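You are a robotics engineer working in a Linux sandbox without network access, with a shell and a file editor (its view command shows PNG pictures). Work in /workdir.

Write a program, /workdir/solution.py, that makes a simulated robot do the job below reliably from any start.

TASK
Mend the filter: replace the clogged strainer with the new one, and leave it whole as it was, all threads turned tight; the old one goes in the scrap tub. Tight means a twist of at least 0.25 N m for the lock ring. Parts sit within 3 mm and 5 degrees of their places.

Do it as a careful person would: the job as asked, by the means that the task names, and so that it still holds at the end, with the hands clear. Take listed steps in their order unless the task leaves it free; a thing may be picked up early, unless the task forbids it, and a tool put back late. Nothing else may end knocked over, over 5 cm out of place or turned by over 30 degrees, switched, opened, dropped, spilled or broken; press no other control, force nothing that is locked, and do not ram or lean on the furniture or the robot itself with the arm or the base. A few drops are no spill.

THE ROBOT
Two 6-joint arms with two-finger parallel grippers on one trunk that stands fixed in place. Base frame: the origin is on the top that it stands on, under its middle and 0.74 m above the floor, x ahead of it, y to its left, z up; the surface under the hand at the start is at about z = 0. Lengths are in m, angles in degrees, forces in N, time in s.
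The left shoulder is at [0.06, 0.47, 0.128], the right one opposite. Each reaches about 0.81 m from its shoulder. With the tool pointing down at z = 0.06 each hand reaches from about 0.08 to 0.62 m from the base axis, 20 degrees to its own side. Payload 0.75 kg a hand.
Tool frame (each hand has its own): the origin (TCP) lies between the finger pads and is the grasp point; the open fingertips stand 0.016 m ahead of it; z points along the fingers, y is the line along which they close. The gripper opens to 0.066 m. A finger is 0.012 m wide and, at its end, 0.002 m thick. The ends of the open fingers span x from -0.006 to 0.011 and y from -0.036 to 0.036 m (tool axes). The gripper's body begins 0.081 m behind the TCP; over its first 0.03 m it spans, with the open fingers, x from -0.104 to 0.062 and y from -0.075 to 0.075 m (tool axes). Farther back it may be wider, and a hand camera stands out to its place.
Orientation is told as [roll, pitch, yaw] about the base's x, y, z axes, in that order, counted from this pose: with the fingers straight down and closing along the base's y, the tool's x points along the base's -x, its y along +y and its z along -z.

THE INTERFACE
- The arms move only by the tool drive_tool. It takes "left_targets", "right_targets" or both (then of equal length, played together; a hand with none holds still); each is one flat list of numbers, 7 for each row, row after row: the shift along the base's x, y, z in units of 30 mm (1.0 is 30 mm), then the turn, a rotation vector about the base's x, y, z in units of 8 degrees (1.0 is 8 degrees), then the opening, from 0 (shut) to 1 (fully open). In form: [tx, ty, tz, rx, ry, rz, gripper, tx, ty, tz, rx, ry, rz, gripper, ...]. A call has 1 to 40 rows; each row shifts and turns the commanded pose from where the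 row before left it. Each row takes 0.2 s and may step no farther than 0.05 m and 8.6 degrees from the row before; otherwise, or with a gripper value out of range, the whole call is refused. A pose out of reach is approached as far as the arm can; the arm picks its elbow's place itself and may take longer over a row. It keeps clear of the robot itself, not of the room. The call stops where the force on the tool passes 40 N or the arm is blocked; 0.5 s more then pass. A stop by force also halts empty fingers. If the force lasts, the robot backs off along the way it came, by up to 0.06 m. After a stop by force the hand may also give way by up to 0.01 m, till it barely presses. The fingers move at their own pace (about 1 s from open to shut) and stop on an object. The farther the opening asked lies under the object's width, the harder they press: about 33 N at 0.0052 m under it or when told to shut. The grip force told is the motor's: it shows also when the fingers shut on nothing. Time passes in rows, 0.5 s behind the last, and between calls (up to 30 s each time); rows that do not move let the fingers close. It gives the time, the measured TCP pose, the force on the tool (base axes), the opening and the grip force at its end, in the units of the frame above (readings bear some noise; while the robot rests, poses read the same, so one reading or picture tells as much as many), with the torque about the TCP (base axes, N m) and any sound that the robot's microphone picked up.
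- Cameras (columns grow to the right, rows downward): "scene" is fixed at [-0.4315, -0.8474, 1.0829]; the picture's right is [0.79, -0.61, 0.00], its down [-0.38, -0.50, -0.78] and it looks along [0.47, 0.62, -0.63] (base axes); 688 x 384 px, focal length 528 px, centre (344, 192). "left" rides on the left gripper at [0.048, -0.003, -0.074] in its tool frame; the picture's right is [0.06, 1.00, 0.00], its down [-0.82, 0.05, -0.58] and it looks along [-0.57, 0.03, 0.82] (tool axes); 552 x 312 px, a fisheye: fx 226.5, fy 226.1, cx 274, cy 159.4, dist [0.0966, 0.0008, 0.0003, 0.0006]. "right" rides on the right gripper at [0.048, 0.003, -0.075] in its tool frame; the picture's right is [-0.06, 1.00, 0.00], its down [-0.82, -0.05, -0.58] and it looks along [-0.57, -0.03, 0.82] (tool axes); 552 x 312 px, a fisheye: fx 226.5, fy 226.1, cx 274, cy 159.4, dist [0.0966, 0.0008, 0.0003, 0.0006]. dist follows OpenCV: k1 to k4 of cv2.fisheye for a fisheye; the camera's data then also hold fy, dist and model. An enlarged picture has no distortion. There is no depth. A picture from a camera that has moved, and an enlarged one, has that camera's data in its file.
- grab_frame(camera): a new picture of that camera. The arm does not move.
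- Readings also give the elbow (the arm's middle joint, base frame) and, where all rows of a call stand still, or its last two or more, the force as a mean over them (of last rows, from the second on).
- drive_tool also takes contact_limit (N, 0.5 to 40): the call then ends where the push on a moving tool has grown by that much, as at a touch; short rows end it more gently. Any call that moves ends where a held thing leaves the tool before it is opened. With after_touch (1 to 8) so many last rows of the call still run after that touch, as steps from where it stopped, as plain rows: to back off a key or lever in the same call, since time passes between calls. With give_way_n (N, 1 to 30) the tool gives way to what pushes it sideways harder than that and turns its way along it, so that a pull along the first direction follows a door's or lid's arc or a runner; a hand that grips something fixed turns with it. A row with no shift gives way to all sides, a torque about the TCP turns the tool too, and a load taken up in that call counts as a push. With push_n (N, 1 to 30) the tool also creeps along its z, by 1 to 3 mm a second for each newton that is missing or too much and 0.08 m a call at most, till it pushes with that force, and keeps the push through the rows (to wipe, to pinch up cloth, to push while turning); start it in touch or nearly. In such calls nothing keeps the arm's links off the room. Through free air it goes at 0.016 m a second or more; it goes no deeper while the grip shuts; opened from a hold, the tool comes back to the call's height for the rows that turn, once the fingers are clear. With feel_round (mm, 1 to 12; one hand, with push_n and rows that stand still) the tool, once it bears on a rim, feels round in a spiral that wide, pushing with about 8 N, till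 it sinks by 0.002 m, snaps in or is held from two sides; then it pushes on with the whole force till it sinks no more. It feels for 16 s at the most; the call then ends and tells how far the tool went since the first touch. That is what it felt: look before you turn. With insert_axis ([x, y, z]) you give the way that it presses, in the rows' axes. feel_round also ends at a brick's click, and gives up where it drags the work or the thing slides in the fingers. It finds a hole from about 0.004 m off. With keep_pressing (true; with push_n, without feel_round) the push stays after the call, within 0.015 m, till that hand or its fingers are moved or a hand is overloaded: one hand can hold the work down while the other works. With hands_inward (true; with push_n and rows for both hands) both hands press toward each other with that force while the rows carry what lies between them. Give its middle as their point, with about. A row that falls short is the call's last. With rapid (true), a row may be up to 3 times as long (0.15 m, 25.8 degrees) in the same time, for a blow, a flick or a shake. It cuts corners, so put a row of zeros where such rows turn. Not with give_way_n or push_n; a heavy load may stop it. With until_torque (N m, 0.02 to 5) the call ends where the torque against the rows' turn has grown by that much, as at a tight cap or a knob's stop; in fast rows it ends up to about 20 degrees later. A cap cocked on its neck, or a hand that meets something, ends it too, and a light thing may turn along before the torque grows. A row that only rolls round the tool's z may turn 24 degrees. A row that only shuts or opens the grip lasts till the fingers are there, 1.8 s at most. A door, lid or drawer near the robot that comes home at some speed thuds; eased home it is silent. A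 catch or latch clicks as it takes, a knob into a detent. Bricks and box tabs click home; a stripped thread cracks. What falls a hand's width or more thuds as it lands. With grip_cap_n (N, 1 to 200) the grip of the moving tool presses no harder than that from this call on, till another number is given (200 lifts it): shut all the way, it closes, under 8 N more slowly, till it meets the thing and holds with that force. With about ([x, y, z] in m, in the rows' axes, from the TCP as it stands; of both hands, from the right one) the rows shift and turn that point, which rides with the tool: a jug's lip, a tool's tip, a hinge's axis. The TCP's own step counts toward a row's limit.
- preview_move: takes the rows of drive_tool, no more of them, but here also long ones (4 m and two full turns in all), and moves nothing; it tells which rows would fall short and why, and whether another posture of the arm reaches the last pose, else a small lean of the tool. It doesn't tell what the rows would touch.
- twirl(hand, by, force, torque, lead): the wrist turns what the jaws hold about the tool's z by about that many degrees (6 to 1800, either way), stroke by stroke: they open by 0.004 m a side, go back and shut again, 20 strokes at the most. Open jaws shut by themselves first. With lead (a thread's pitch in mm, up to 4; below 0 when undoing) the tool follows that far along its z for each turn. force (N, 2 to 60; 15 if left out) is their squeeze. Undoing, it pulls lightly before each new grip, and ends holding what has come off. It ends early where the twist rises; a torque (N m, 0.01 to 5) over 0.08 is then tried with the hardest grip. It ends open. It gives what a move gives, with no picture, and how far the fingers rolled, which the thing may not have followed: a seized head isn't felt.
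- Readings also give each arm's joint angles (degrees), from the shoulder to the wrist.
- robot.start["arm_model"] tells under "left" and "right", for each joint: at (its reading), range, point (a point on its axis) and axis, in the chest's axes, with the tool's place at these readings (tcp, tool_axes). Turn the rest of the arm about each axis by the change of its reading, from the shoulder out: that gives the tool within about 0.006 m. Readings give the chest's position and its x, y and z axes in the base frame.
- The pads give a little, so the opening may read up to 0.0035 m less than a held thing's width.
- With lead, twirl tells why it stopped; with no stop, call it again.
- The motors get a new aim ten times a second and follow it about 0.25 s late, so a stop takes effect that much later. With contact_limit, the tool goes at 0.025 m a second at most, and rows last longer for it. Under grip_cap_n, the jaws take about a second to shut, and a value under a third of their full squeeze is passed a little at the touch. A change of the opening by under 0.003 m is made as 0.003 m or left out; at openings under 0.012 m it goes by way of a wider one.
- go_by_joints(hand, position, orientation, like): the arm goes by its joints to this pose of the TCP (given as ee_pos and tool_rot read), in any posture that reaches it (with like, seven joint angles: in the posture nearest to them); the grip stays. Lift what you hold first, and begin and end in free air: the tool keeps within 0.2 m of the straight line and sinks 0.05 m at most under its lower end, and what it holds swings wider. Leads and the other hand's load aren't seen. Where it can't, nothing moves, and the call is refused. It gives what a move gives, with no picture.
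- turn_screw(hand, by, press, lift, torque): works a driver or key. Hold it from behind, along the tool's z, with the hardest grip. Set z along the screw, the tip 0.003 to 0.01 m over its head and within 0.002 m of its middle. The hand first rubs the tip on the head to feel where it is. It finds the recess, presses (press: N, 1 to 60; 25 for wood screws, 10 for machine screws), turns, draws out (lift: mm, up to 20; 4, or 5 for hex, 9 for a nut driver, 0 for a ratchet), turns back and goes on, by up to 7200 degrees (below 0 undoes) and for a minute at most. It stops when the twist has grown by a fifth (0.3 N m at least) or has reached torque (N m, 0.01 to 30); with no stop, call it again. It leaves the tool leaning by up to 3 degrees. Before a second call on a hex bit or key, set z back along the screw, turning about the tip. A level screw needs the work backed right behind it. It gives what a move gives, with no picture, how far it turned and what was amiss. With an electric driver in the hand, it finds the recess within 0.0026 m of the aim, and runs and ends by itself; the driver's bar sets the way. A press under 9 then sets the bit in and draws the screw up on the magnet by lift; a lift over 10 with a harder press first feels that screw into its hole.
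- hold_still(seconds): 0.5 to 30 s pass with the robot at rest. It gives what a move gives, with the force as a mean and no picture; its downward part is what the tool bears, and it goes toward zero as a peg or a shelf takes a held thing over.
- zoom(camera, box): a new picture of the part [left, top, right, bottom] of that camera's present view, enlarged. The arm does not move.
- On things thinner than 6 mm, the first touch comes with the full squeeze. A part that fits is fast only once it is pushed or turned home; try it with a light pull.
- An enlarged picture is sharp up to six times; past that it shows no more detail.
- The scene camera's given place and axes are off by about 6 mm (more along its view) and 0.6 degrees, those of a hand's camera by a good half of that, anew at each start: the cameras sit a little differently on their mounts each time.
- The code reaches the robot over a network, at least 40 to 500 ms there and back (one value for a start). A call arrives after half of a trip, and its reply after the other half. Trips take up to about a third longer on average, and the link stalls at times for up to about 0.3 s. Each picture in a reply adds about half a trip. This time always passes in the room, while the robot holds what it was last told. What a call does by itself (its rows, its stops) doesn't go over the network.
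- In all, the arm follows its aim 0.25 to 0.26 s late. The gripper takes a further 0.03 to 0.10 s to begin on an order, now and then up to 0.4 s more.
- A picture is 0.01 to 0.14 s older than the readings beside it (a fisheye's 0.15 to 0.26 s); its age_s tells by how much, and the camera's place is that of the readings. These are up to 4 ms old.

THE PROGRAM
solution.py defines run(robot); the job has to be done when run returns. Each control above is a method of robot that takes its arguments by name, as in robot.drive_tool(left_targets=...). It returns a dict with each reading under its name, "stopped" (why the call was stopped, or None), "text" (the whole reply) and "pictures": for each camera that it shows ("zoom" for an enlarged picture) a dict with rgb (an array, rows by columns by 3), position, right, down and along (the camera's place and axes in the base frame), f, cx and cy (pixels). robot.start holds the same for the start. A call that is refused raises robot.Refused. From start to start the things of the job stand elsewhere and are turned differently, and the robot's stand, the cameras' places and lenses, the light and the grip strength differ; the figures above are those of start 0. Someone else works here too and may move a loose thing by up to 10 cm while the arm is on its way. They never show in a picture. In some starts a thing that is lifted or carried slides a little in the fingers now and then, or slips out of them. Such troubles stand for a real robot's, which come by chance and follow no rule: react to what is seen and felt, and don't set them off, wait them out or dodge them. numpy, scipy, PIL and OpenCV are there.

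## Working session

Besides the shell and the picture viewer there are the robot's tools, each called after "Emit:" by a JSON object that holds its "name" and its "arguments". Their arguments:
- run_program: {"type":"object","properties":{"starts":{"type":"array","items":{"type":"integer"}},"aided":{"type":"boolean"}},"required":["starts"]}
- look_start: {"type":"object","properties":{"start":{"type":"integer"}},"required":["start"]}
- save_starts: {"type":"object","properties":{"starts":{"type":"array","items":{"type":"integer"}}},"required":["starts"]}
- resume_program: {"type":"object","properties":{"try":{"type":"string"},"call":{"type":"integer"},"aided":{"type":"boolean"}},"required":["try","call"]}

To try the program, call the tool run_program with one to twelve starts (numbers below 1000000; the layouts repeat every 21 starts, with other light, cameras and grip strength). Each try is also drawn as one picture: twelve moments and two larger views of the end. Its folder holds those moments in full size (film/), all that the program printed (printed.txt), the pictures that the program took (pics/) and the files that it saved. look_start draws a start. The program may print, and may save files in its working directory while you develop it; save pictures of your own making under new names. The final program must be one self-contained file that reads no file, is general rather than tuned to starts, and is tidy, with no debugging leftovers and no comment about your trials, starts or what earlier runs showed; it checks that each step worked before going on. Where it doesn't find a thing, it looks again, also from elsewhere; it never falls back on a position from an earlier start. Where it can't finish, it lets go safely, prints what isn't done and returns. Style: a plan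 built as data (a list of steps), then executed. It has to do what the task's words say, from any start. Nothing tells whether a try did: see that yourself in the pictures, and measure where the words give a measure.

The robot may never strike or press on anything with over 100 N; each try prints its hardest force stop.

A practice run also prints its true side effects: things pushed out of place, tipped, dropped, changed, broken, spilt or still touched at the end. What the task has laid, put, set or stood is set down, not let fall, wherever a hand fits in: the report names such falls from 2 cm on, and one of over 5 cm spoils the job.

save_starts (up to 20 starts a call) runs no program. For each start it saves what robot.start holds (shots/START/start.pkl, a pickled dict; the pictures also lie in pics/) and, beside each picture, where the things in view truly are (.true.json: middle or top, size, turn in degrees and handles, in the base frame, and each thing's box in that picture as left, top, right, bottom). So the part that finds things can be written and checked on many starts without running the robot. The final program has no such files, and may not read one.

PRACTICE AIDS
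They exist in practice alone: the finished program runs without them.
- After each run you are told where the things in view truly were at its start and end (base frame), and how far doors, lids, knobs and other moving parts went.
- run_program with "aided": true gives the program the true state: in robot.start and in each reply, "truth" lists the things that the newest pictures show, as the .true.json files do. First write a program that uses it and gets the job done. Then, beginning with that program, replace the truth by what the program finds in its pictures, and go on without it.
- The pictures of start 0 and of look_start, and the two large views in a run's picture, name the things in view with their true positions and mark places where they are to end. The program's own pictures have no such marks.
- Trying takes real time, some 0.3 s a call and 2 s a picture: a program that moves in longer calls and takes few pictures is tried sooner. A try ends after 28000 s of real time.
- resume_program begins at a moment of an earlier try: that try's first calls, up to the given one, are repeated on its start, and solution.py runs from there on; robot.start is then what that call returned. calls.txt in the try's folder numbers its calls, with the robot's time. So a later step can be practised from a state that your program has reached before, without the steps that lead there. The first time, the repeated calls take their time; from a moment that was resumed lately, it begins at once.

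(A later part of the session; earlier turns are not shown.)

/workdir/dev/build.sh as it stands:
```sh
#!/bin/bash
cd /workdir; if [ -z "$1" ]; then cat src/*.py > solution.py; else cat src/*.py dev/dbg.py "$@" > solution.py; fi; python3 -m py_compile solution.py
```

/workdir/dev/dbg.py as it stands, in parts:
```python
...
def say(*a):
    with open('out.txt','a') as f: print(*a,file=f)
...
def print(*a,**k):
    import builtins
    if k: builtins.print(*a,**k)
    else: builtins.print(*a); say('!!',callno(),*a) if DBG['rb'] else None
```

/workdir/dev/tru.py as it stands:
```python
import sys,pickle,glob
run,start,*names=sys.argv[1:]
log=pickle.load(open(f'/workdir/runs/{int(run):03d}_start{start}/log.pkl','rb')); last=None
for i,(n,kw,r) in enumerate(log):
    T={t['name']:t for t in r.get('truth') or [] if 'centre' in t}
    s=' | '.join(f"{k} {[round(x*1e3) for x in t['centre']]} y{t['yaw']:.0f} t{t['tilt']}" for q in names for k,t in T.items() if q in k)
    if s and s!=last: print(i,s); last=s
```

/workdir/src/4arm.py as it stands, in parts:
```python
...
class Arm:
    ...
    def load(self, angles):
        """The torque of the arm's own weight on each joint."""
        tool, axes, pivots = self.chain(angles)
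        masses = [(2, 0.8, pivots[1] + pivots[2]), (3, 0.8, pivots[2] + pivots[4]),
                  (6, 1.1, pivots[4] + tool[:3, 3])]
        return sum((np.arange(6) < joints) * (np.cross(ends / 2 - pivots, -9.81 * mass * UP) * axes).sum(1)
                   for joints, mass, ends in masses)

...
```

```bash
cd /workdir; cp -r src w/src_026; grep -v "trial\|CKPT\|holder right\|None \[.hardest\|None \[.stops" runs/026_start5/out.txt | grep -v "^  fit.* \(0\.[5-9][0-9]\|1.00\)  \[" | sed -n '/^\[1[12][0-9]\] reached right/,$p' | cut -c1-190
```

```text
[127] reached right p [276.5  92.3 173.2] miss [ 0.5 -0.4  0.1] [-0.2 -0.1 -0. ] F [-1.2 -5.3 -1.1] T [-0.06  0.05  0.04] o 60.0
[130] lifted right p [276.5  94.6 191.8] miss [-0.   0.8 -4.2] [-0.3  0.2  0.3] F [-0.4 -1.1 -1.8] T [-0.01 -0.01  0.  ] o 41.7
raised? ring [0.71 0.47 0.43]
raised? sheath [0.71 0.71]
raised? sheath [0.74 0.49]
[139] hover [-1.2 -2.2  9.1] right p [ 354.  -280.6  193.2]  F [ 2.5  2.5 -1.1] T [-0.03  0.09  0.02] o 41.7
      est-true [0.2 0.1 0.8] tilt 0 0.7
[141] hover [-1.  -0.4 -0.6] right p [ 353.9 -280.1  183.5]  F [-0.6  0.2 -0.3] T [-0.02  0.06 -0.02] o 41.7
      est-true [-0.6  0.1  1.1] tilt 0 0.2
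[143] rise 38 [-1.5 -1.1 -0.1] right p [ 353.5 -280.8  171. ]  F [ 0.2  0.4 -0.3] T [-0.05  0.09  0.  ] o 41.7
      est-true [-1.1 -0.5  0.6] tilt 0 0.2
[145] rise 15 [ 0.8 -0.2 -0.6] right p [ 355.5 -280.4  147.5]  F [-0.3 -0.5  0.2] T [-0.09  0.24  0.01] o 41.7
      est-true [-0.9  0.2  1.1] tilt 1 0.2
[147] rise -2 [ 0.9 -0.7  2.1] right p [ 356.2 -279.7  133.7]  F [-0.9 -1.   5. ] T [-0.15  0.22 -0.01] o 41.7
      est-true [-0.3 -0.4  1.3] tilt 0 0.4
[149] release [2.  1.2 0.6] right p [ 355.6 -279.2  133.6]  F [-1.6 -0.7  5.7] T [-0.11  0.07 -0.06] o 41.7
   truth filter canister [277  93  58] y-97 t0 | strainer [ 261 -259   69] y-50 t0 | filter lid [ 362 -277   94] y-129 t0 | lock ring [ 362 -277   71] y-99 t0 | red magnet [ 362 -277   70] y
== 2 take out the sheath call 152
[163] reached right p [276.   93.6 154.6] miss [ 0.2  0.9 -0.3] [ 0.1 -0.2 -0.1] F [0.9 4.  0.6] T [0.   0.02 0.  ] o 41.7
[166] lifted right p [277.5  94.1 173.1] miss [ 0.8  1.  -3.4] [-0.  -0.  -0.1] F [ 0.1 -0.8  0.2] T [-0.08  0.04  0.  ] o 24.0
raised? old strainer [0.71 0.6 ]
raised? old strainer [0.73 0.65]
[174] hover [ 0.   3.2 11.3] right p [ 337.2 -159.4  185.6]  F [2.  3.9 1. ] T [-0.04  0.08 -0.03] o 24.0
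      est-true [ 0.1 -0.1  0.3] tilt 1 0.6
[177] hover [-0.3 -0.7 -0.5] right p [ 337.5 -161.7  173.8]  F [2.5 2.  0.2] T [-0.05  0.02  0.04] o 24.0
      est-true [ 0.1 -0.3  0.5] tilt 0 0.2
[179] rise 38 [ 0.8 -0.6  0.5] right p [ 338.3 -161.4  161.8]  F [-0.5  0.2  2.2] T [-0.05  0.04 -0.03] o 24.0
      est-true [ 0.2 -0.3  0.5] tilt 0 0.1
[181] rise 15 [-0.6 -0.5  0.2] right p [ 337.1 -160.9  138.5]  F [-0.4  0.   1.6] T [-0.04  0.04  0.  ] o 24.0
      est-true [-0.2 -0.   0.2] tilt 0 0.1
[183] rise 0 [-0.1 -0.5  0.4] right p [ 336.9 -161.1  124.2]  F [-0.5  0.5  2. ] T [-0.05  0.06 -0.03] o 24.0
      est-true [ 0.  -0.1  0.9] tilt 0 0.1
[183] release [-0.1 -0.5  0.9] right p [ 336.9 -161.1  124.2]  F [-0.5  0.5  2. ] T [-0.05  0.06 -0.03] o 24.0
   truth filter canister [277  93  58] y-97 t0 | strainer [ 261 -259   69] y-50 t0 | filter lid [ 362 -277   94] y-129 t0 | lock ring [ 362 -277   71] y-99 t0 | red magnet [ 362 -277   70] y
== 3 lay the clogged strainer in the tub call 186
[198] reached left p [270.6  99.6 131.9] miss [-0.7  0.2  0.6] [-0.3 -0.1 -0. ] F [-0.2  2.4  1.4] T [-0.05  0.04  0.01] o 54.9
  fit81 c207 L tub 0.44  [ 0.2 -0.7  0.2] [0.1 0. ] 0.4s
[207] hover [ 0.3  0.7 13.4] left p [276.5 263.9 158.3]  F [-2.8  1.3 -1.7] T [-0.04 -0.04  0.06] o 35.4
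      est-true [ 0.9  0.7 -2.2] tilt 90 90.6
  fit83 c210 L tub 0.45  [ 0. -0.  0.] [-0.  0.] 0.5s
[210] hover [0.3 0.7 0.3] left p [276.  263.9 146.1]  F [ 3.3 -1.7  1.3] T [0.02 0.03 0.04] o 35.4
      est-true [ 0.7  0.7 -1.9] tilt 90 90.2
  fit85 c212 L tub 0.42 FAIL [0. 0. 0.] [0. 0.] 0.4s
[212] rise 103 [-0.4  0.4  0.6] left p [274.6 263.5 134. ]  F [-0.6  0.5  1.1] T [0.03 0.01 0.06] o 35.4
      est-true [ 0.6  1.3 -1.3] tilt 90 89.9
[215] rise 45 [-0.  -1.1  1.4] left p [275.3 262.4  76.2]  F [0.8 0.7 0.8] T [ 0.02  0.   -0.08] o 35.4
      est-true [ 0.6 -0.2  0.1] tilt 90 90.2
[217] rise 15 [-0.1 -0.  -1.4] left p [275.5 263.8  45.3]  F [ 0.6 -1.7  1.4] T [ 0.01  0.05 -0.03] o 35.4
      est-true [-0.1 -0.1 -0.7] tilt 90 89.3
[219] rise 2 [-1.   1.3  0.1] left p [275.1 265.2  32.7]  F [-0.5 -0.1  0.8] T [ 0.01  0.03 -0.01] o 35.4
      est-true [ 0.5 -0.7 -0.7] tilt 90 89.8
[221] release [0.3 0.1 1.5] left p [275.4 263.8  31.5]  F [-2.8  2.5 -0.7] T [-0.07  0.01  0.08] o 35.4
   truth filter canister [277  93  58] y-97 t0 | strainer [ 261 -259   69] y-50 t0 | filter lid [ 362 -277   94] y-129 t0 | lock ring [ 362 -277   71] y-99 t0 | red magnet [ 362 -277   70] y
== 4 put the new strainer in call 226
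[235] reached right p [ 256.7 -261.   132.8] miss [ 0.5 -0.6  0.1] [ 0.1  0.  -0.1] F [ 0.4 -0.2  1.8] T [-0.06  0.04  0.  ] o 54.9
  fit98 c240 R canister 0.00 FAIL [0. 0. 0.] [0. 0.] 0.0s
[241] hover [-1.5  1.  12. ] right p [274.1  91.7 256.2]  F [-2.6 -6.2 -2.3] T [ 0.05  0.01 -0.03] o 35.4
      est-true [-1.1  0.9 -0. ] tilt 1 1.1
  fit102 c244 R canister 0.00 FAIL [0. 0. 0.] [0. 0.] 0.0s
[245] hover [ 0.5 -0.1 -0.7] right p [275.2  93.  243.5]  F [0.3 1.5 1.2] T [-0.05  0.05 -0.01] o 35.4
      est-true [-0.6  1.   0.3] tilt 0 0.2
[248] rise 97 [ 0.1 -0.3 -1.8] right p [274.6  93.4 229.4]  F [2.2 7.1 1.7] T [-0.08  0.02  0.01] o 35.4
      est-true [-1.  -0.2  0.2] tilt 0 0.2
[251] rise 45 [-0.6 -0.3  1.9] right p [274.8  93.5 181.1]  F [1.  0.  1.3] T [-0.06  0.01 -0.01] o 35.4
      est-true [-0.4  0.  -0.1] tilt 0 0.3
[254] rise 15 [1.2 0.2 1.3] right p [275.7  92.8 150.5]  F [0.1 1.3 1.9] T [-0.08  0.03  0.  ] o 35.4
      est-true [0.  0.  0.3] tilt 0 0.2
  fit119 c257 L new strainer 0.31 FAIL [0. 0. 0.] [0. 0.] 1.0s
[257] rise 2 [1.2 0.5 0.6] right p [275.9  93.  136.8]  F [-0.1  1.7  1.5] T [-0.06  0.09 -0.03] o 35.4
      est-true [0.2 0.3 1.6] tilt 0 0.2
[259] release [-0.5  0.1  1.2] right p [274.9  93.  135.4]  F [-2.3 -4.9 -1.9] T [ 0.09  0.   -0.04] o 35.4
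   truth filter canister [277  93  58] y-97 t0 | strainer [277  92  72] y-24 t0 | filter lid [ 362 -277   94] y-129 t0 | lock ring [ 362 -277   71] y-99 t0 | red magnet [ 362 -277   70] y-12
== 5 put the sheath back call 262
[273] reached right p [ 337.4 -161.5  125.2] miss [ 0.5 -0.5  0.3] [ 0.  -0.2 -0.1] F [-2.1 -2.6 -1. ] T [ 0.04 -0.01 -0.02] o 41.4
  fit130 c278 R canister 0.00 FAIL [0. 0. 0.] [0. 0.] 0.0s
[279] hover [-0.7  1.4 17.7] right p [274.8  92.2 270.5]  F [ 0.8 -0.2  0.2] T [-0.07  0.03  0.06] o 24.0
      est-true [-0.4 -0.3  0.7] tilt 1 0.8
[284] hover [ 0.  -2.6 -0.5] right p [274.4  90.8 252.4]  F [1.3 4.4 0.6] T [-0.01  0.01  0.03] o 24.0
      est-true [-0.3 -0.1  0.5] tilt 0 0.6
[288] hover [-1.1  0.5 -0.3] right p [274.3  92.7 252.6]  F [-2.6 -6.  -3. ] T [ 0.02 -0.04  0.01] o 24.0
      est-true [-1.  -0.5  0.7] tilt 0 0.1
[291] rise 85 [-0.6 -0.8 -2. ] right p [274.9  92.  237.8]  F [1.6 7.6 1.3] T [-0.05  0.07  0.01] o 24.0
      est-true [-0.4 -0.5 -0. ] tilt 0 0.4
[294] rise 45 [ 1.3 -0.8 -0.2] right p [276.7  92.  199.6]  F [2.  6.4 1.5] T [-0.08  0.03 -0.08] o 24.0
      est-true [-0.6 -0.5  0.8] tilt 0 0.3
[297] rise 15 [-0.1  1.4  2.2] right p [274.8  92.6 172.1]  F [0.4 0.9 1.3] T [-0.09  0.08  0.01] o 24.0
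      est-true [-0.3 -0.   0.2] tilt 1 0.5
[300] rise 0 [-0.5  0.4  0.7] right p [275.   92.1 156.2]  F [0.2 1.3 1.8] T [-0.08  0.   -0.03] o 24.0
      est-true [-0.4  0.3  1.2] tilt 0 0.1
[300] release [-0.5  0.4  1.2] right p [275.   92.1 156.2]  F [0.2 1.3 1.8] T [-0.08  0.   -0.03] o 24.0
   truth filter canister [277  93  58] y-97 t0 | strainer [277  92  72] y-24 t0 | filter lid [ 362 -277   94] y-129 t0 | lock ring [ 362 -277   71] y-99 t0 | red magnet [ 362 -277   70] y-12
== 6 put the lid back with the magnet call 303
[313] reached right p [ 356.1 -278.7  133.5] miss [ 0.  -0.1  0.3] [-0.1  0.2 -0.1] F [0.2 0.4 1. ] T [-0.03  0.06 -0.02] o 60.0
  fit166 c318 R canister 0.00 FAIL [0. 0. 0.] [0. 0.] 0.0s
[319] hover [-0.7  1.3  8.6] right p [273.9  93.9 287.4]  F [-2.4 -7.7 -5.4] T [ 0.06 -0.07 -0.01] o 41.7
      est-true [0.1 0.  0.3] tilt 1 0.5
  fit170 c323 R canister 0.00 FAIL [0. 0. 0.] [0. 0.] 0.0s
[324] hover [0.2 2.3 2.9] right p [274.8  92.6 281.7]  F [ 1.2  5.  -1.7] T [-0.05 -0.08 -0.01] o 41.7
      est-true [-1.   0.4 -0.4] tilt 1 0.6
  fit174 c326 R canister 0.00 FAIL [0. 0. 0.] [0. 0.] 0.0s
[327] hover [ 0.3 -0.6  0.6] right p [275.1  91.  279.5]  F [1.8 5.3 0. ] T [ 0.06 -0.02  0.03] o 41.7
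      est-true [-0.7  0.4  0.3] tilt 1 0.0
  fit178 c329 R canister 0.00 FAIL [0. 0. 0.] [0. 0.] 0.1s
[330] rise 93 [ 0.3 -1.4 -2.6] right p [275.8  91.5 263.2]  F [3.6 8.7 0.6] T [-0.04  0.    0.  ] o 41.7
      est-true [-0.4  0.4  0.1] tilt 0 0.6
[333] rise 45 [-0.  -0.7 -1.7] right p [275.1  91.5 216.1]  F [1.8 6.  0.3] T [-0.07  0.09 -0.05] o 41.7
      est-true [-0.9 -0.3  0. ] tilt 1 0.3
[336] rise 15 [-0.3  0.7  1. ] right p [274.6  91.7 188.9]  F [ 0.3  1.2 -1.3] T [-0.03  0.04 -0.02] o 41.7
      est-true [-0.4  0.4  0.7] tilt 1 0.2
[339] rise -2 [0.4 0.6 4.3] right p [274.8  90.9 175.6]  F [0.2 1.3 0.4] T [-0.09  0.02 -0.02] o 41.7
      est-true [-0.1 -0.1  0.5] tilt 1 0.6
[341] release [0.6 1.  0.1] right p [275.5  91.7 173. ]  F [-0.7 -3.4 -1. ] T [-0.1   0.02  0.07] o 41.7
   truth filter canister [278  93  58] y-97 t0 | strainer [277  93  72] y-24 t0 | filter lid [278  94 136] y-93 t0 | lock ring [278  93 121] y-63 t0 | red magnet [278  94 111] y-93 t0 | magn
== 7 tighten the ring call 344
[359] reached right p [273.9  89.9  86. ] miss [-0.2  0.5 -0.2] [ 0.  -0.   0.2] F [ 1.6  3.5 -3.1] T [-0.1  -0.05  0.01] o 65.7
[369] reached left p [275.2  94.3 133.1] miss [-0.2  0.3 -0.2] [-0.2  0.1 -0. ] F [ 0.7 -0.7  1.9] T [ 0.06 -0.01 -0.02] o 66.0
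[375] gripped, ring 111.4 left p [274.8  94.6 132.8] miss [ 0.1  0.2 -0.6] [ 0.1 -0.   0. ] F [ 2.5 -3.6  0.1] T [0.03 0.   0.01] o 57.9
[377] turned -140 rose -1.4 left p [274.8  93.4 131.5] miss [-0.1 -1.2  1.3] [-0.1  0.   0.1] F [0.6 0.3 4.5] T [-0.11  0.08  0.1 ] o 57.9
[382] gripped, ring 110.1 left p [274.3  95.2 131.9] miss [ 0.1  1.1 -0.2] [ 0.1 -0.1 -0.1] F [ 1.1 -2.5  0.1] T [ 0.04 -0.02 -0.06] o 58.5
[384] turned -139 rose -1.3 left p [274.2  92.8 130.8] miss [-0.1 -2.4  1.6] [-0.6  0.   0.7] F [ 0.5 -0.5  3.5] T [-0.26  0.33  0.09] o 58.5
[390] gripped, ring 109.0 left p [273.6  94.4 131.5] miss [-0.   0.2  0.5] [-0.1  0.  -0.1] F [ 2.4 -3.9  0.2] T [ 0.09 -0.03  0.02] o 58.8
[392] turned -140 rose -1.0 left p [273.4  93.7 130.5] miss [-0.2 -0.8  1.6] [-0.2  0.1  0.5] F [ 1.7 -1.2  7.3] T [0.16 0.11 0.14] o 58.8
[399] gripped, ring 107.9 left p [273.   95.2 129.3] miss [-0.2  0.9 -0.6] [ 0.2  0.  -0. ] F [ 1.2 -1.6 -0.1] T [-0.05 -0.04  0.  ] o 58.8
[401] turned -140 rose -1.0 left p [272.8  93.3 128.4] miss [-0.2 -2.   1.8] [-0.4 -0.2  0.2] F [ 0.3 -1.5  2. ] T [-0.08  0.02  0.1 ] o 58.8
[407] gripped, ring 106.7 left p [272.8  94.8 128.7] miss [ 0.1  0.4 -0. ] [ 0.  -0.1  0.1] F [-1.   1.   1.5] T [-0.04 -0.02  0.03] o 58.2
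[409] turned -139 rose -1.2 left p [272.9  93.5 127.5] miss [ 0.1 -1.3  1.5] [-0.2  0.1  0.5] F [0.1 0.8 4.7] T [0.06 0.23 0.12] o 58.2
[414] gripped, ring 105.5 left p [272.7  94.7 128.2] miss [-0.   0.3  0.7] [ 0.1 -0.1 -0. ] F [ 1.4 -1.8 -0.2] T [ 0.03  0.01 -0.03] o 57.9
[416] turned -139 rose -1.3 left p [272.9  93.5 126.9] miss [ 0.2 -1.2  1.4] [-0.   0.1  0.4] F [0.  2.1 1.2] T [-0.27 -0.04  0.13] o 57.9
[423] gripped, ring 104.3 left p [272.6  94.3 126.2] miss [ 0.  -0.3 -0.1] [-0.1 -0.   0.2] F [ 2.5 -4.7  0.5] T [ 0.09 -0.24  0.01] o 58.2
[429] turned -140 rose -1.2 left p [272.5  93.8 125. ] miss [-0.  -0.5  1.5] [-0.1  0.   0.5] F [1.4 0.1 1.9] T [ 0.1  -0.04  0.06] o 58.2
[436] gripped, ring 103.1 left p [272.3  95.  125.2] miss [-0.2  0.6  0.1] [0.1 0.1 0.3] F [ 0.7 -2.  -0.2] T [ 0.06 -0.08  0.04] o 58.8
   # 442 drive_tool stopped in row 9 (left hand): the torque grew by the amount asked; the commanded pose is now the measured one []
[442] turned -126 rose -1.2 left p [273.6  93.3 124.2] miss [ 1.3 -1.6  1.6] [-0.7  0.2 13.6] F [ 0.3  0.2 -0.1] T [-0.04 -0.09 -0.11] o 57.9
time_s: 740.1
left_ee_pos: [0.2738, 0.0908, 0.1257]
left_tool_rot: [-2.5, -0.4, -42.8]
left_force: [0.3, 0.2, -0.1]
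left_ft_torque: [-0.04, -0.09, -0.11]
left_opening: 0.0579
left_finger_force: 30.9
left_joint angles: [59.5, 16.2, 0.0, 88.2, 2.4, 74.6, 16.1]
left_elbow: [0.1311, 0.3489, 0.4003]
right_ee_pos: [0.2536, 0.0942, 0.0883]
right_tool_rot: [23.4, -85.8, 54.8]
right_force: [0.1, -1.0, 0.4]
right_ft_torque: [0.01, -0.05, -0.01]
right_opening: 0.0564
right_finger_force: 33.1
right_joint angles: [67.5, 34.6, 0.0, 108.5, -14.1, -49.9, 10.0]
right_elbow: [0.144, -0.267, 0.3409]
left joints allow a turn about the tool's z of: [190.0, -150.0]
chest position: [-0.0, -0.0, 0.128]
chest axes: [[1.0, 0.0, 0.0], [0.0, 1.0, 0.0], [0.0, 0.0, 1.0]]
head pan, tilt: [-7.5, 54.9]
stopped in row 9 (left hand): the torque grew by the amount asked; the commanded pose is now the measured one
   truth filter canister [274  92  58] y-97 t0 | strainer [274  92  72] y-24 t0 | filter lid [275  93 135] y-94 t0 | lock ring [274  92 112] y-75 t0 | red magnet [275  93 111] y-94 t0 | magn
== 8 clear the hands call 446
   truth filter canister [274  92  58] y-97 t0 | strainer [274  92  72] y-24 t0 | filter lid [275  93 135] y-94 t0 | lock ring [274  92 112] y-75 t0 | red magnet [275  93 111] y-94 t0 | magn
!! 453 DONE
```

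```bash
cd /workdir && grep -v "trial\|CKPT\|holder right\|None \[.hardest\|None \[.stops" runs/026_start12/out.txt | grep -v "^  fit.* \(0\.[5-9][0-9]\|1.00\)  \[" | sed -n '/^\[1[12][0-9]\] reached right/,$p' | cut -c1-170 | grep -v "^left_\|^right_\|^chest\|^time"
```

```text
(no output)
```

```bash
cd /workdir && grep -v "trial\|CKPT\|holder right\|None \[.hardest\|None \[.stops\|est-true\|truth" runs/026_start12/out.txt | grep -v "^  fit.* \(0\.[5-9][0-9]\|1.00\)  \[" | sed -n '/^\[10[0-9]\] turned/,$p' | cut -c1-150 | grep -v "^left_\|^right_\|^chest\|^time" | sed 's/T \[.*\] o/o/'
```

```text
[108] turned 139 rose 7.8 left p [188.6  81.7 139. ] miss [0.9 0.6 0.6] [-0.4 -0.  -0.2] F [ 1.3 -0.6 -1.9] o 58.8
[131] reached right p [ -30.5 -239.9   26.7] miss [-0.  -0.3 -0.1] [0.  0.1 0. ] F [ 1.1 -2.4  0.1] o 55.1
[136] hover [ 0.3 -0.8  8.9] right p [ 153.6 -298.6  164.4]  F [-2.4 -1.  -0.3] o 36.0
[138] hover [0.4 0.1 0.6] right p [ 154.3 -298.2  156.1]  F [0.4 1.  1.2] o 36.0
[140] rise 13 [-0.7 -1.3 -0.1] right p [ 153.1 -298.9  142.3]  F [-0.1  0.8  1.1] o 36.0
[142] rise 2 [-0.3 -0.3 -0.3] right p [ 153.5 -298.2  131.2]  F [ 0.3 -0.1  0.9] o 36.0
[142] release [-0.3 -0.3  1.7] right p [ 153.5 -298.2  131.2]  F [ 0.3 -0.1  0.9] o 36.0
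[153] reached right p [186.9  77.5 173.2] miss [ 0.7 -0.4 -0.1] [ 0.1  0.1 -0.2] F [-0.6 -4.9 -0.1] o 59.8
[156] lifted right p [187.   78.1 188.6] miss [ 0.2 -0.6 -7.6] [-0.8  0.2 -0.1] F [-0.9 -1.3 -1.9] o 42.2
raised? ring [0.8  0.56 0.62]
raised? sheath [0.7 0.7]
raised? sheath [0.72 0.56]
[165] hover [ 1.5 -1.8 10.3] right p [ 271.8 -300.3  194.5]  F [ 3.   0.8 -0.2] o 42.2
[169] hover [-1.2  0.1 -0.6] right p [ 268.5 -299.6  183.6]  F [3.  1.4 0. ] o 42.2
[171] rise 38 [ 0.5 -2.1 -0.5] right p [ 269.5 -301.4  170.8]  F [-0.7 -0.3  0.2] o 41.8
[173] rise 15 [ 0.4 -0.8 -1.1] right p [ 270.3 -300.3  147.1]  F [ 1.5 -0.3 -0.6] o 41.8
[175] rise -2 [-0.  -0.   2.1] right p [ 269.8 -299.6  133.9]  F [-1.2 -0.3  2.2] o 41.8
[177] release [1.5 2.2 0.6] right p [ 270.4 -299.7  133.8]  F [ 0.  -0.9  7.3] o 41.8
== 2 take out the sheath call 180
[194] reached right p [184.   76.6 154.7] miss [-0.7  0.3 -0.5] [-0.   0.1  0. ] F [0.5 5.9 0.8] o 41.8
[197] lifted right p [186.3  77.1 175.8] miss [ 1.4  0.3 -1.3] [-0.  0.  0.] F [-1.8 -4.1 -0.9] o 22.4
raised? old strainer [0.71 0.62]
raised? old strainer [0.75 0.57]
[205] hover [-0.9 -0.7  9.7] right p [ 274.2 -179.9  184.6]  F [1.5 2.3 0.3] o 22.4
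[209] hover [0.  1.6 1.3] right p [ 276.6 -179.   176.2]  F [ 0.9  1.1 -1.6] o 22.4
   # 210 drive_tool stopped in row 3 (right hand): the held thing left the tool; the commanded pose is now the measured one []
!! 210 Trying to take out the sheath: the right arm was stopped: stopped in row 3 (right hand): the held thing left the tool; the commanded pose is no
  fit82 c230 L sheath 0.20 FAIL [0. 0. 0.] [0. 0.] 0.6s
== 3 lay the clogged strainer in the tub call 234
[248] reached left p [183.6  83.6 131.8] miss [-0.6 -0.3  0.4] [ 0.  -0.1  0. ] F [-0.6  2.8  0.9] o 55.1
[257] hover [-0.6 -2.2  9.9] left p [167.7 230.1 157.1]  F [-1.1  2.8 -1.7] o 35.0
[260] hover [-0.7 -0.   0.6] left p [170.3 232.4 146.1]  F [ 0.3 -0.6  1.5] o 35.0
[262] rise 103 [ 0.7 -0.7  0.7] left p [171.2 231.7 134. ]  F [0.2 0.  1.3] o 35.0
[265] rise 45 [-0.6 -0.8 -1.2] left p [169.9 232.5  74.8]  F [ 1.1 -0.6  1.6] o 35.0
[267] rise 15 [-1.1 -0.1 -0.9] left p [169.3 233.5  45.4]  F [ 0.8 -1.1  1.3] o 35.0
  fit102 c269 L old strainer 0.46  [ 0.  -0.  -0.1] [ 0. -0.] 0.5s
[269] rise 2 [ 0.2 -0.1 -0.2] left p [170.8 233.3  31.9]  F [ 0.  -0.8  1.2] o 35.0
[269] release [ 0.2 -0.1  1.8] left p [170.8 233.3  31.9]  F [ 0.  -0.8  1.2] o 35.0
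== 4 put the new strainer in call 274
[284] reached right p [ 145.4 -297.6  134.3] miss [0.3 0.5 0.9] [ 0.5 -0.1  0.2] F [-2.3  3.   0.6] o 54.4
[290] hover [-1.8 -2.1 11.8] right p [183.8  75.2 257.6]  F [-1.7 -5.3 -3. ] o 35.4
[295] hover [0.3 0.5 3.2] right p [186.2  76.1 249.1]  F [-0.1  0.7 -2.4] o 35.4
[298] rise 97 [ 0.5 -0.8 -0.7] right p [186.8  76.  232.2]  F [0.6 6.4 1.2] o 35.4
[301] rise 45 [-0.8  1.3  2.5] right p [185.1  77.3 183.5]  F [0.1 1.5 2. ] o 35.4
[304] rise 15 [0.  0.5 0.3] right p [186.2  76.7 151.2]  F [-0.1  0.4  2.3] o 35.4
[307] rise 2 [ 0.3 -0.4  1. ] right p [186.6  75.9 138.9]  F [-0.3  0.3  1.5] o 35.4
[307] release [ 0.3 -0.4  3. ] right p [186.6  75.9 138.9]  F [-0.3  0.3  1.5] o 35.4
== 5 put the sheath back call 310
[321] reached right p [ 276.5 -179.8  125. ] miss [ 0.   0.1 -0.7] [-0.1 -0.1  0. ] F [ 2.5  2.1 -0.4] o 41.5
[327] hover [-1.6  1.3 13.9] right p [184.7  75.7 266.5]  F [-0.4 -3.5 -2.3] o 22.4
[331] hover [-0.4 -0.4 -0.2] right p [186.1  75.2 252.4]  F [ 0.1  1.1 -2.1] o 22.4
[334] rise 85 [ 0.6 -0.4 -0.5] right p [187.4  75.6 239.1]  F [0.9 7.6 0.6] o 22.4
[337] rise 45 [ 0.2 -0.4 -3.5] right p [186.9  75.9 200.6]  F [0.5 5.9 1.7] o 22.4
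[340] rise 15 [-0.1  0.6  0.8] right p [186.6  75.7 175.5]  F [0.2 1.  1.2] o 22.4
[343] rise 0 [-0.2  1.4  1.8] right p [186.4  75.8 161.8]  F [0.9 0.1 1.1] o 22.4
[344] release [-0.6  0.4  0.6] right p [186.2  76.3 160.1]  F [-0.8 -4.4 -1.7] o 22.4
== 6 put the lid back with the magnet call 347
[358] reached right p [ 270.7 -298.3  133.3] miss [-0.4 -0.2 -0.2] [-0.1  0.1  0.1] F [ 0.8 -0.2  1.2] o 60.5
   # 360 drive_tool stopped in row 5 (right hand): the held thing left the tool; the commanded pose is now the measured one []
!! 360 Trying to put the lid back with the magnet: the right arm was stopped: stopped in row 5 (right hand): the held thing left the tool; the command
  fit178 c377 L lid 0.22 FAIL [0. 0. 0.] [0. 0.] 0.8s
[389] reached right p [ 270.2 -298.8  133. ] miss [ 1.   0.2 -0.4] [0.1 0.1 0.2] F [2.6 1.5 0.7] o 60.2
[395] hover [-3.8  0.2 11. ] right p [184.2  75.7 290.1]  F [-1.2 -5.  -5.2] o 41.8
[400] hover [1.4 0.6 0.2] right p [188.1  76.4 279.2]  F [1.5 8.7 2.1] o 41.8
[403] rise 93 [-0.4 -0.   0.1] right p [186.3  76.5 266.2]  F [1.4 8.3 0.8] o 41.8
[406] rise 45 [0.3 1.3 0.7] right p [187.1  77.8 218.8]  F [ 1.3  7.1 -0.1] o 41.8
[409] rise 15 [-0.2  0.   0.2] right p [187.1  76.4 188.3]  F [ 1.4  6.5 -0.6] o 41.8
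  fit208 c412 L lid 0.48  [ 0.1 -0.1  0.2] [ 0.  -0.1] 1.3s
[412] rise -2 [0.3 0.5 2. ] right p [187.4  75.9 173.8]  F [-0.7 -2.4 -1.2] o 41.8
[414] release [0.2 0.7 0.2] right p [187.3  76.3 173.4]  F [ 0.6 -0.4  1.5] o 41.8
== 7 tighten the ring call 417
[431] reached right p [186.4  71.8  85.9] miss [ 0.5  0.6 -0.3] [-0.1 -0.2 -0.1] F [0.  0.4 1.3] o 65.6
[444] reached left p [187.5  76.5 132.8] miss [ 0.3  0.1 -0.6] [ 0.1 -0.1 -0.2] F [-1.1  3.3 -1. ] o 66.0
[449] gripped, ring 111.4 left p [187.2  76.3 133.6] miss [-0.  -0.2  0.2] [-0.5 -0.   0.4] F [ 0.4 -4.  -0. ] o 57.8
[451] turned -139 rose -1.4 left p [187.   76.5 132.1] miss [-0.2  0.2  1.2] [-0.   0.3  0.5] F [-1.  -0.6  3. ] o 57.8
[457] gripped, ring 110.3 left p [186.8  76.6 132. ] miss [-0.3  0.  -0.3] [-0.4 -0.1 -0.1] F [ 2.  -5.2  0.1] o 58.1
[459] turned -140 rose -1.2 left p [187.1  76.4 130.9] miss [ 0.3 -0.3  1.6] [-0.3  0.2  0.3] F [-0.6 -1.8  3.3] o 58.1
[464] gripped, ring 109.1 left p [186.9  76.7 130.3] miss [-0.1 -0.  -0.8] [ 0.1 -0.1  0.1] F [ 0.2  0.6 -0.2] o 58.8
[466] turned -140 rose -1.2 left p [186.9  76.8 129.2] miss [-0.   0.1  1.6] [-0.2  0.2  0.4] F [ 0.3 -2.7  0.4] o 58.8
[471] gripped, ring 107.9 left p [186.8  77.  129.9] miss [-0.1  0.2  0. ] [0.2 0.  0.2] F [ 0.9 -0.4  0.1] o 58.8
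[473] turned -140 rose -1.3 left p [186.6  77.  128.9] miss [-0.2 -0.1  1.6] [-0.1  0.4  0.2] F [-0.3 -3.1  0.1] o 58.8
[480] gripped, ring 106.8 left p [186.3  77.2 129.2] miss [-0.2  0.3  0.4] [0.1 0.2 0. ] F [-1.4  3.   2.1] o 58.8
[482] turned -140 rose -1.5 left p [186.5  76.3 127.7] miss [ 0.2 -0.9  1.2] [-0.1  0.2  0. ] F [-0.9  0.4  3.6] o 58.8
[487] gripped, ring 105.8 left p [186.3  77.3 127.4] miss [ 0.   0.2 -0.4] [-0.   0.2  0. ] F [ 1.5 -3.5  0.5] o 58.5
[489] turned -140 rose -1.7 left p [186.2  76.6 125.7] miss [-0.1 -0.7  1. ] [-0.2  0.1  0.3] F [-1.4  0.8  4.5] o 58.1
[495] gripped, ring 104.7 left p [185.9  76.8 125.9] miss [-0.2 -0.2 -0.8] [-0.2 -0.1  0.1] F [ 1.7 -4.2  0.2] o 57.8
[497] turned -139 rose -1.3 left p [186.   76.6 124.6] miss [ 0.1 -0.2  1.3] [0.  0.3 0.5] F [-0.6  1.8  5.3] o 57.8
[503] gripped, ring 103.7 left p [185.9  76.5 125.6] miss [-0.1 -0.5 -0.1] [-0.3  0.   0.1] F [ 1.7 -4.2  1.4] o 58.1
[509] turned -139 rose -1.5 left p [186.   76.5 124.1] miss [ 0.1 -0.1  1.2] [0.1 0.1 1.2] F [ 0.2 -1.   4.7] o 58.1
[515] gripped, ring 102.5 left p [185.8  78.  124. ] miss [-0.1  1.  -0.5] [ 0.2 -0.  -0.1] F [ 1.6 -4.  -0. ] o 58.8
   # 519 drive_tool stopped in row 26 (left hand): the torque grew by the amount asked; the commanded pose is now the measured one []
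[519] turned -93 rose -1.6 left p [171.1  80.5 123. ] miss [-14.7   2.5   1.7] [ 1.6  0.8 44.3] F [-0.8  1.8 -0.3] o 25.8
left joints allow a turn about the tool's z of: [230.0, -110.0]
stopped in row 26 (left hand): the torque grew by the amount asked; the commanded pose is now the measured one
== 8 clear the hands call 523
!! 530 DONE
```

```bash
cd /workdir && python3 dev/tru.py 26 12 "lock ring" canister | tail -n 8; python3 - <<'E'
import pickle
log=pickle.load(open('/workdir/runs/026_start12/log.pkl','rb'))
for i in (209,210,211,359,360,361,515,517,519):
    n,kw,d=log[i]; print(i,n,{k:d.get(k) for k in('time_s','right_opening','right_finger_force','left_opening','left_finger_force','left_ft_torque')}, len(kw.get('right_targets',kw.get('left_targets',[])))//7)
print([t for t in log[519][2]['truth'] if 'ring' in t['name']])
E
python3 dev/tru.py 26 12 "filter lid" sheath | sed -n '/^20[5-9]\|^21[0-3]\|^35[7-9]\|^36[0-2]/p'
cat > dev/e16.py <<'E'
def run(robot):
    def step(d,n=1):
        r=robot.drive_tool(left_targets=[0,0,0,0,0,d/8/n,0]*n+[0,0,0,0,0,0,0])
        T={t['name']:t for t in r['truth'] if 'centre' in t}
        g=lambda k:(T[k]['yaw'],T[k]['centre']) if k in T else None
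        say(d,r['left_tool_rot'][2],r['left_ee_pos'],'Tz',r['left_ft_torque'][2],r['right_ft_torque'][2],'o',r['left_opening'],g('lock ring'),g('filter canister'),r['stopped'],[l for l in r['text'].split('\n') if 'heard' in l])
        return r
    for d,n in SEQ: 
        if step(d,n)['left_opening']<0.05: break
SEQ=[(-70,14)]+[(-4,2)]*9+[(-2,1)]*12+[(2,1)]*16+[(-2,1)]*36
E
dev/build.sh dev/e16.py
```

```text
505 lock ring [183, 77, 113] y42 t0 | filter canister [183, 77, 58] y-87 t0
507 lock ring [183, 77, 112] y-28 t0 | filter canister [183, 77, 58] y-87 t0
509 lock ring [183, 77, 112] y-48 t0 | filter canister [183, 77, 58] y-87 t0
517 lock ring [184, 79, 112] y-59 t0 | filter canister [184, 79, 58] y-92 t0
519 lock ring [201, 73, 113] y-59 t1 | filter canister [201, 74, 58] y-92 t1
520 lock ring [200, 74, 112] y-59 t0 | filter canister [200, 74, 58] y-92 t0
523 lock ring [203, 68, 112] y-53 t0 | filter canister [203, 68, 58] y-86 t0
527 lock ring [207, 71, 112] y-49 t0 | filter canister [207, 71, 58] y-82 t0
209 zoom {'time_s': None, 'right_opening': None, 'right_finger_force': None, 'left_opening': None, 'left_finger_force': None, 'left_ft_torque': None} 0
210 drive_tool {'time_s': 374.1, 'right_opening': 0.0078, 'right_finger_force': 0.1, 'left_opening': 0.066, 'left_finger_force': 0.1, 'left_ft_torque': [0.0, 0.01, -0.01]} 3
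211 hold_still {'time_s': 375.8, 'right_opening': 0.0, 'right_finger_force': 0.1, 'left_opening': 0.066, 'left_finger_force': 0.0, 'left_ft_torque': [0.05, 0.01, 0.0]} 0
359 drive_tool {'time_s': 577.6, 'right_opening': 0.0418, 'right_finger_force': 22.4, 'left_opening': 0.0551, 'left_finger_force': 0.1, 'left_ft_torque': [0.02, -0.02, -0.01]} 1
360 drive_tool {'time_s': 579.8, 'right_opening': 0.0, 'right_finger_force': 9.5, 'left_opening': 0.0551, 'left_finger_force': 0.1, 'left_ft_torque': [0.02, -0.02, -0.02]} 6
361 hold_still {'time_s': 581.5, 'right_opening': 0.0, 'right_finger_force': 9.5, 'left_opening': 0.0551, 'left_finger_force': 0.0, 'left_ft_torque': [-0.02, 0.01, -0.03]} 0
515 drive_tool {'time_s': 894.1, 'right_opening': 0.0561, 'right_finger_force': 27.9, 'left_opening': 0.0588, 'left_finger_force': 28.8, 'left_ft_torque': [0.03, -0.16, -0.06]} 1
517 drive_tool {'time_s': 905.1, 'right_opening': 0.0561, 'right_finger_force': 29.0, 'left_opening': 0.0575, 'left_finger_force': 25.4, 'left_ft_torque': [0.09, 0.13, 0.35]} 40
519 drive_tool {'time_s': 912.9, 'right_opening': 0.0558, 'right_finger_force': 28.5, 'left_opening': 0.0258, 'left_finger_force': 29.0, 'left_ft_torque': [-0.39, -0.03, -0.01]} 40
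[{'name': 'lock ring', 'centre': [0.201, 0.073, 0.113], 'size': [0.06, 0.06, 0.021], 'yaw': -59.0, 'tilt': 1, 'foot_top_z': [0.102, 0.124]}]
205 filter lid [275, -296, 94] y-105 t0 | magnet sheath [278, -178, 123] y-101 t0
206 filter lid [275, -296, 94] y-105 t0 | magnet sheath [279, -178, 113] y-101 t0
207 filter lid [275, -296, 94] y-105 t0 | magnet sheath [280, -178, 113] y-101 t0
208 filter lid [275, -296, 94] y-105 t0 | magnet sheath [279, -176, 115] y-101 t1
210 filter lid [275, -296, 94] y-105 t0 | magnet sheath [279, -177, 64] y-100 t1
211 filter lid [275, -296, 94] y-105 t0 | magnet sheath [278, -177, 64] y-100 t0
359 filter lid [274, -295, 94] y-105 t1
360 filter lid [273, -296, 94] y-103 t0
```

Emit:
{"name": "resume_program", "arguments": {"try": "026_start5", "call": 436, "aided": true}}

```text
start 5: the program ran to its end; ended at 790 s after 67 calls; force stops 0; side effects: mf pot is still touched; mf ring is still touched; picture: runs/027_start5/film.png
truly, at the start (base frame, m): filter canister middle [0.281, 0.09, 0.058], turned -99.0 degrees; strainer middle [0.261, -0.259, 0.069], turned -50.0 degrees; filter lid middle [0.281, 0.09, 0.136], turned -99.0 degrees; lock ring middle [0.281, 0.09, 0.112], turned -99.0 degrees; red magnet middle [0.281, 0.09, 0.111], turned -99.0 degrees; scrap tub top [0.27, 0.314, 0.004], turned -81.0 degrees; leaflet middle [0.516, 0.407, 0.133], turned -75.0 degrees; scrap tub middle [0.27, 0.314, 0.025], turned -81.0 degrees; service board middle [0.292, -0.228, 0.027], turned -81.0 degrees
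truly, at the end (base frame, m): filter canister middle [0.288, 0.087, 0.059], turned -93.0 degrees; filter lid middle [0.289, 0.084, 0.137], turned -90.0 degrees; lock ring middle [0.289, 0.085, 0.114], turned -70.0 degrees; red magnet middle [0.289, 0.085, 0.112], turned -90.0 degrees; clogged strainer middle [0.271, 0.321, 0.023], turned -171.0 degrees; scrap tub top [0.27, 0.314, 0.004], turned -81.0 degrees; scrap tub middle [0.27, 0.314, 0.025], turned -81.0 degrees; service board middle [0.292, -0.228, 0.027], turned -81.0 degrees; leaflet middle [0.516, 0.407, 0.133], turned -75.0 degrees
```

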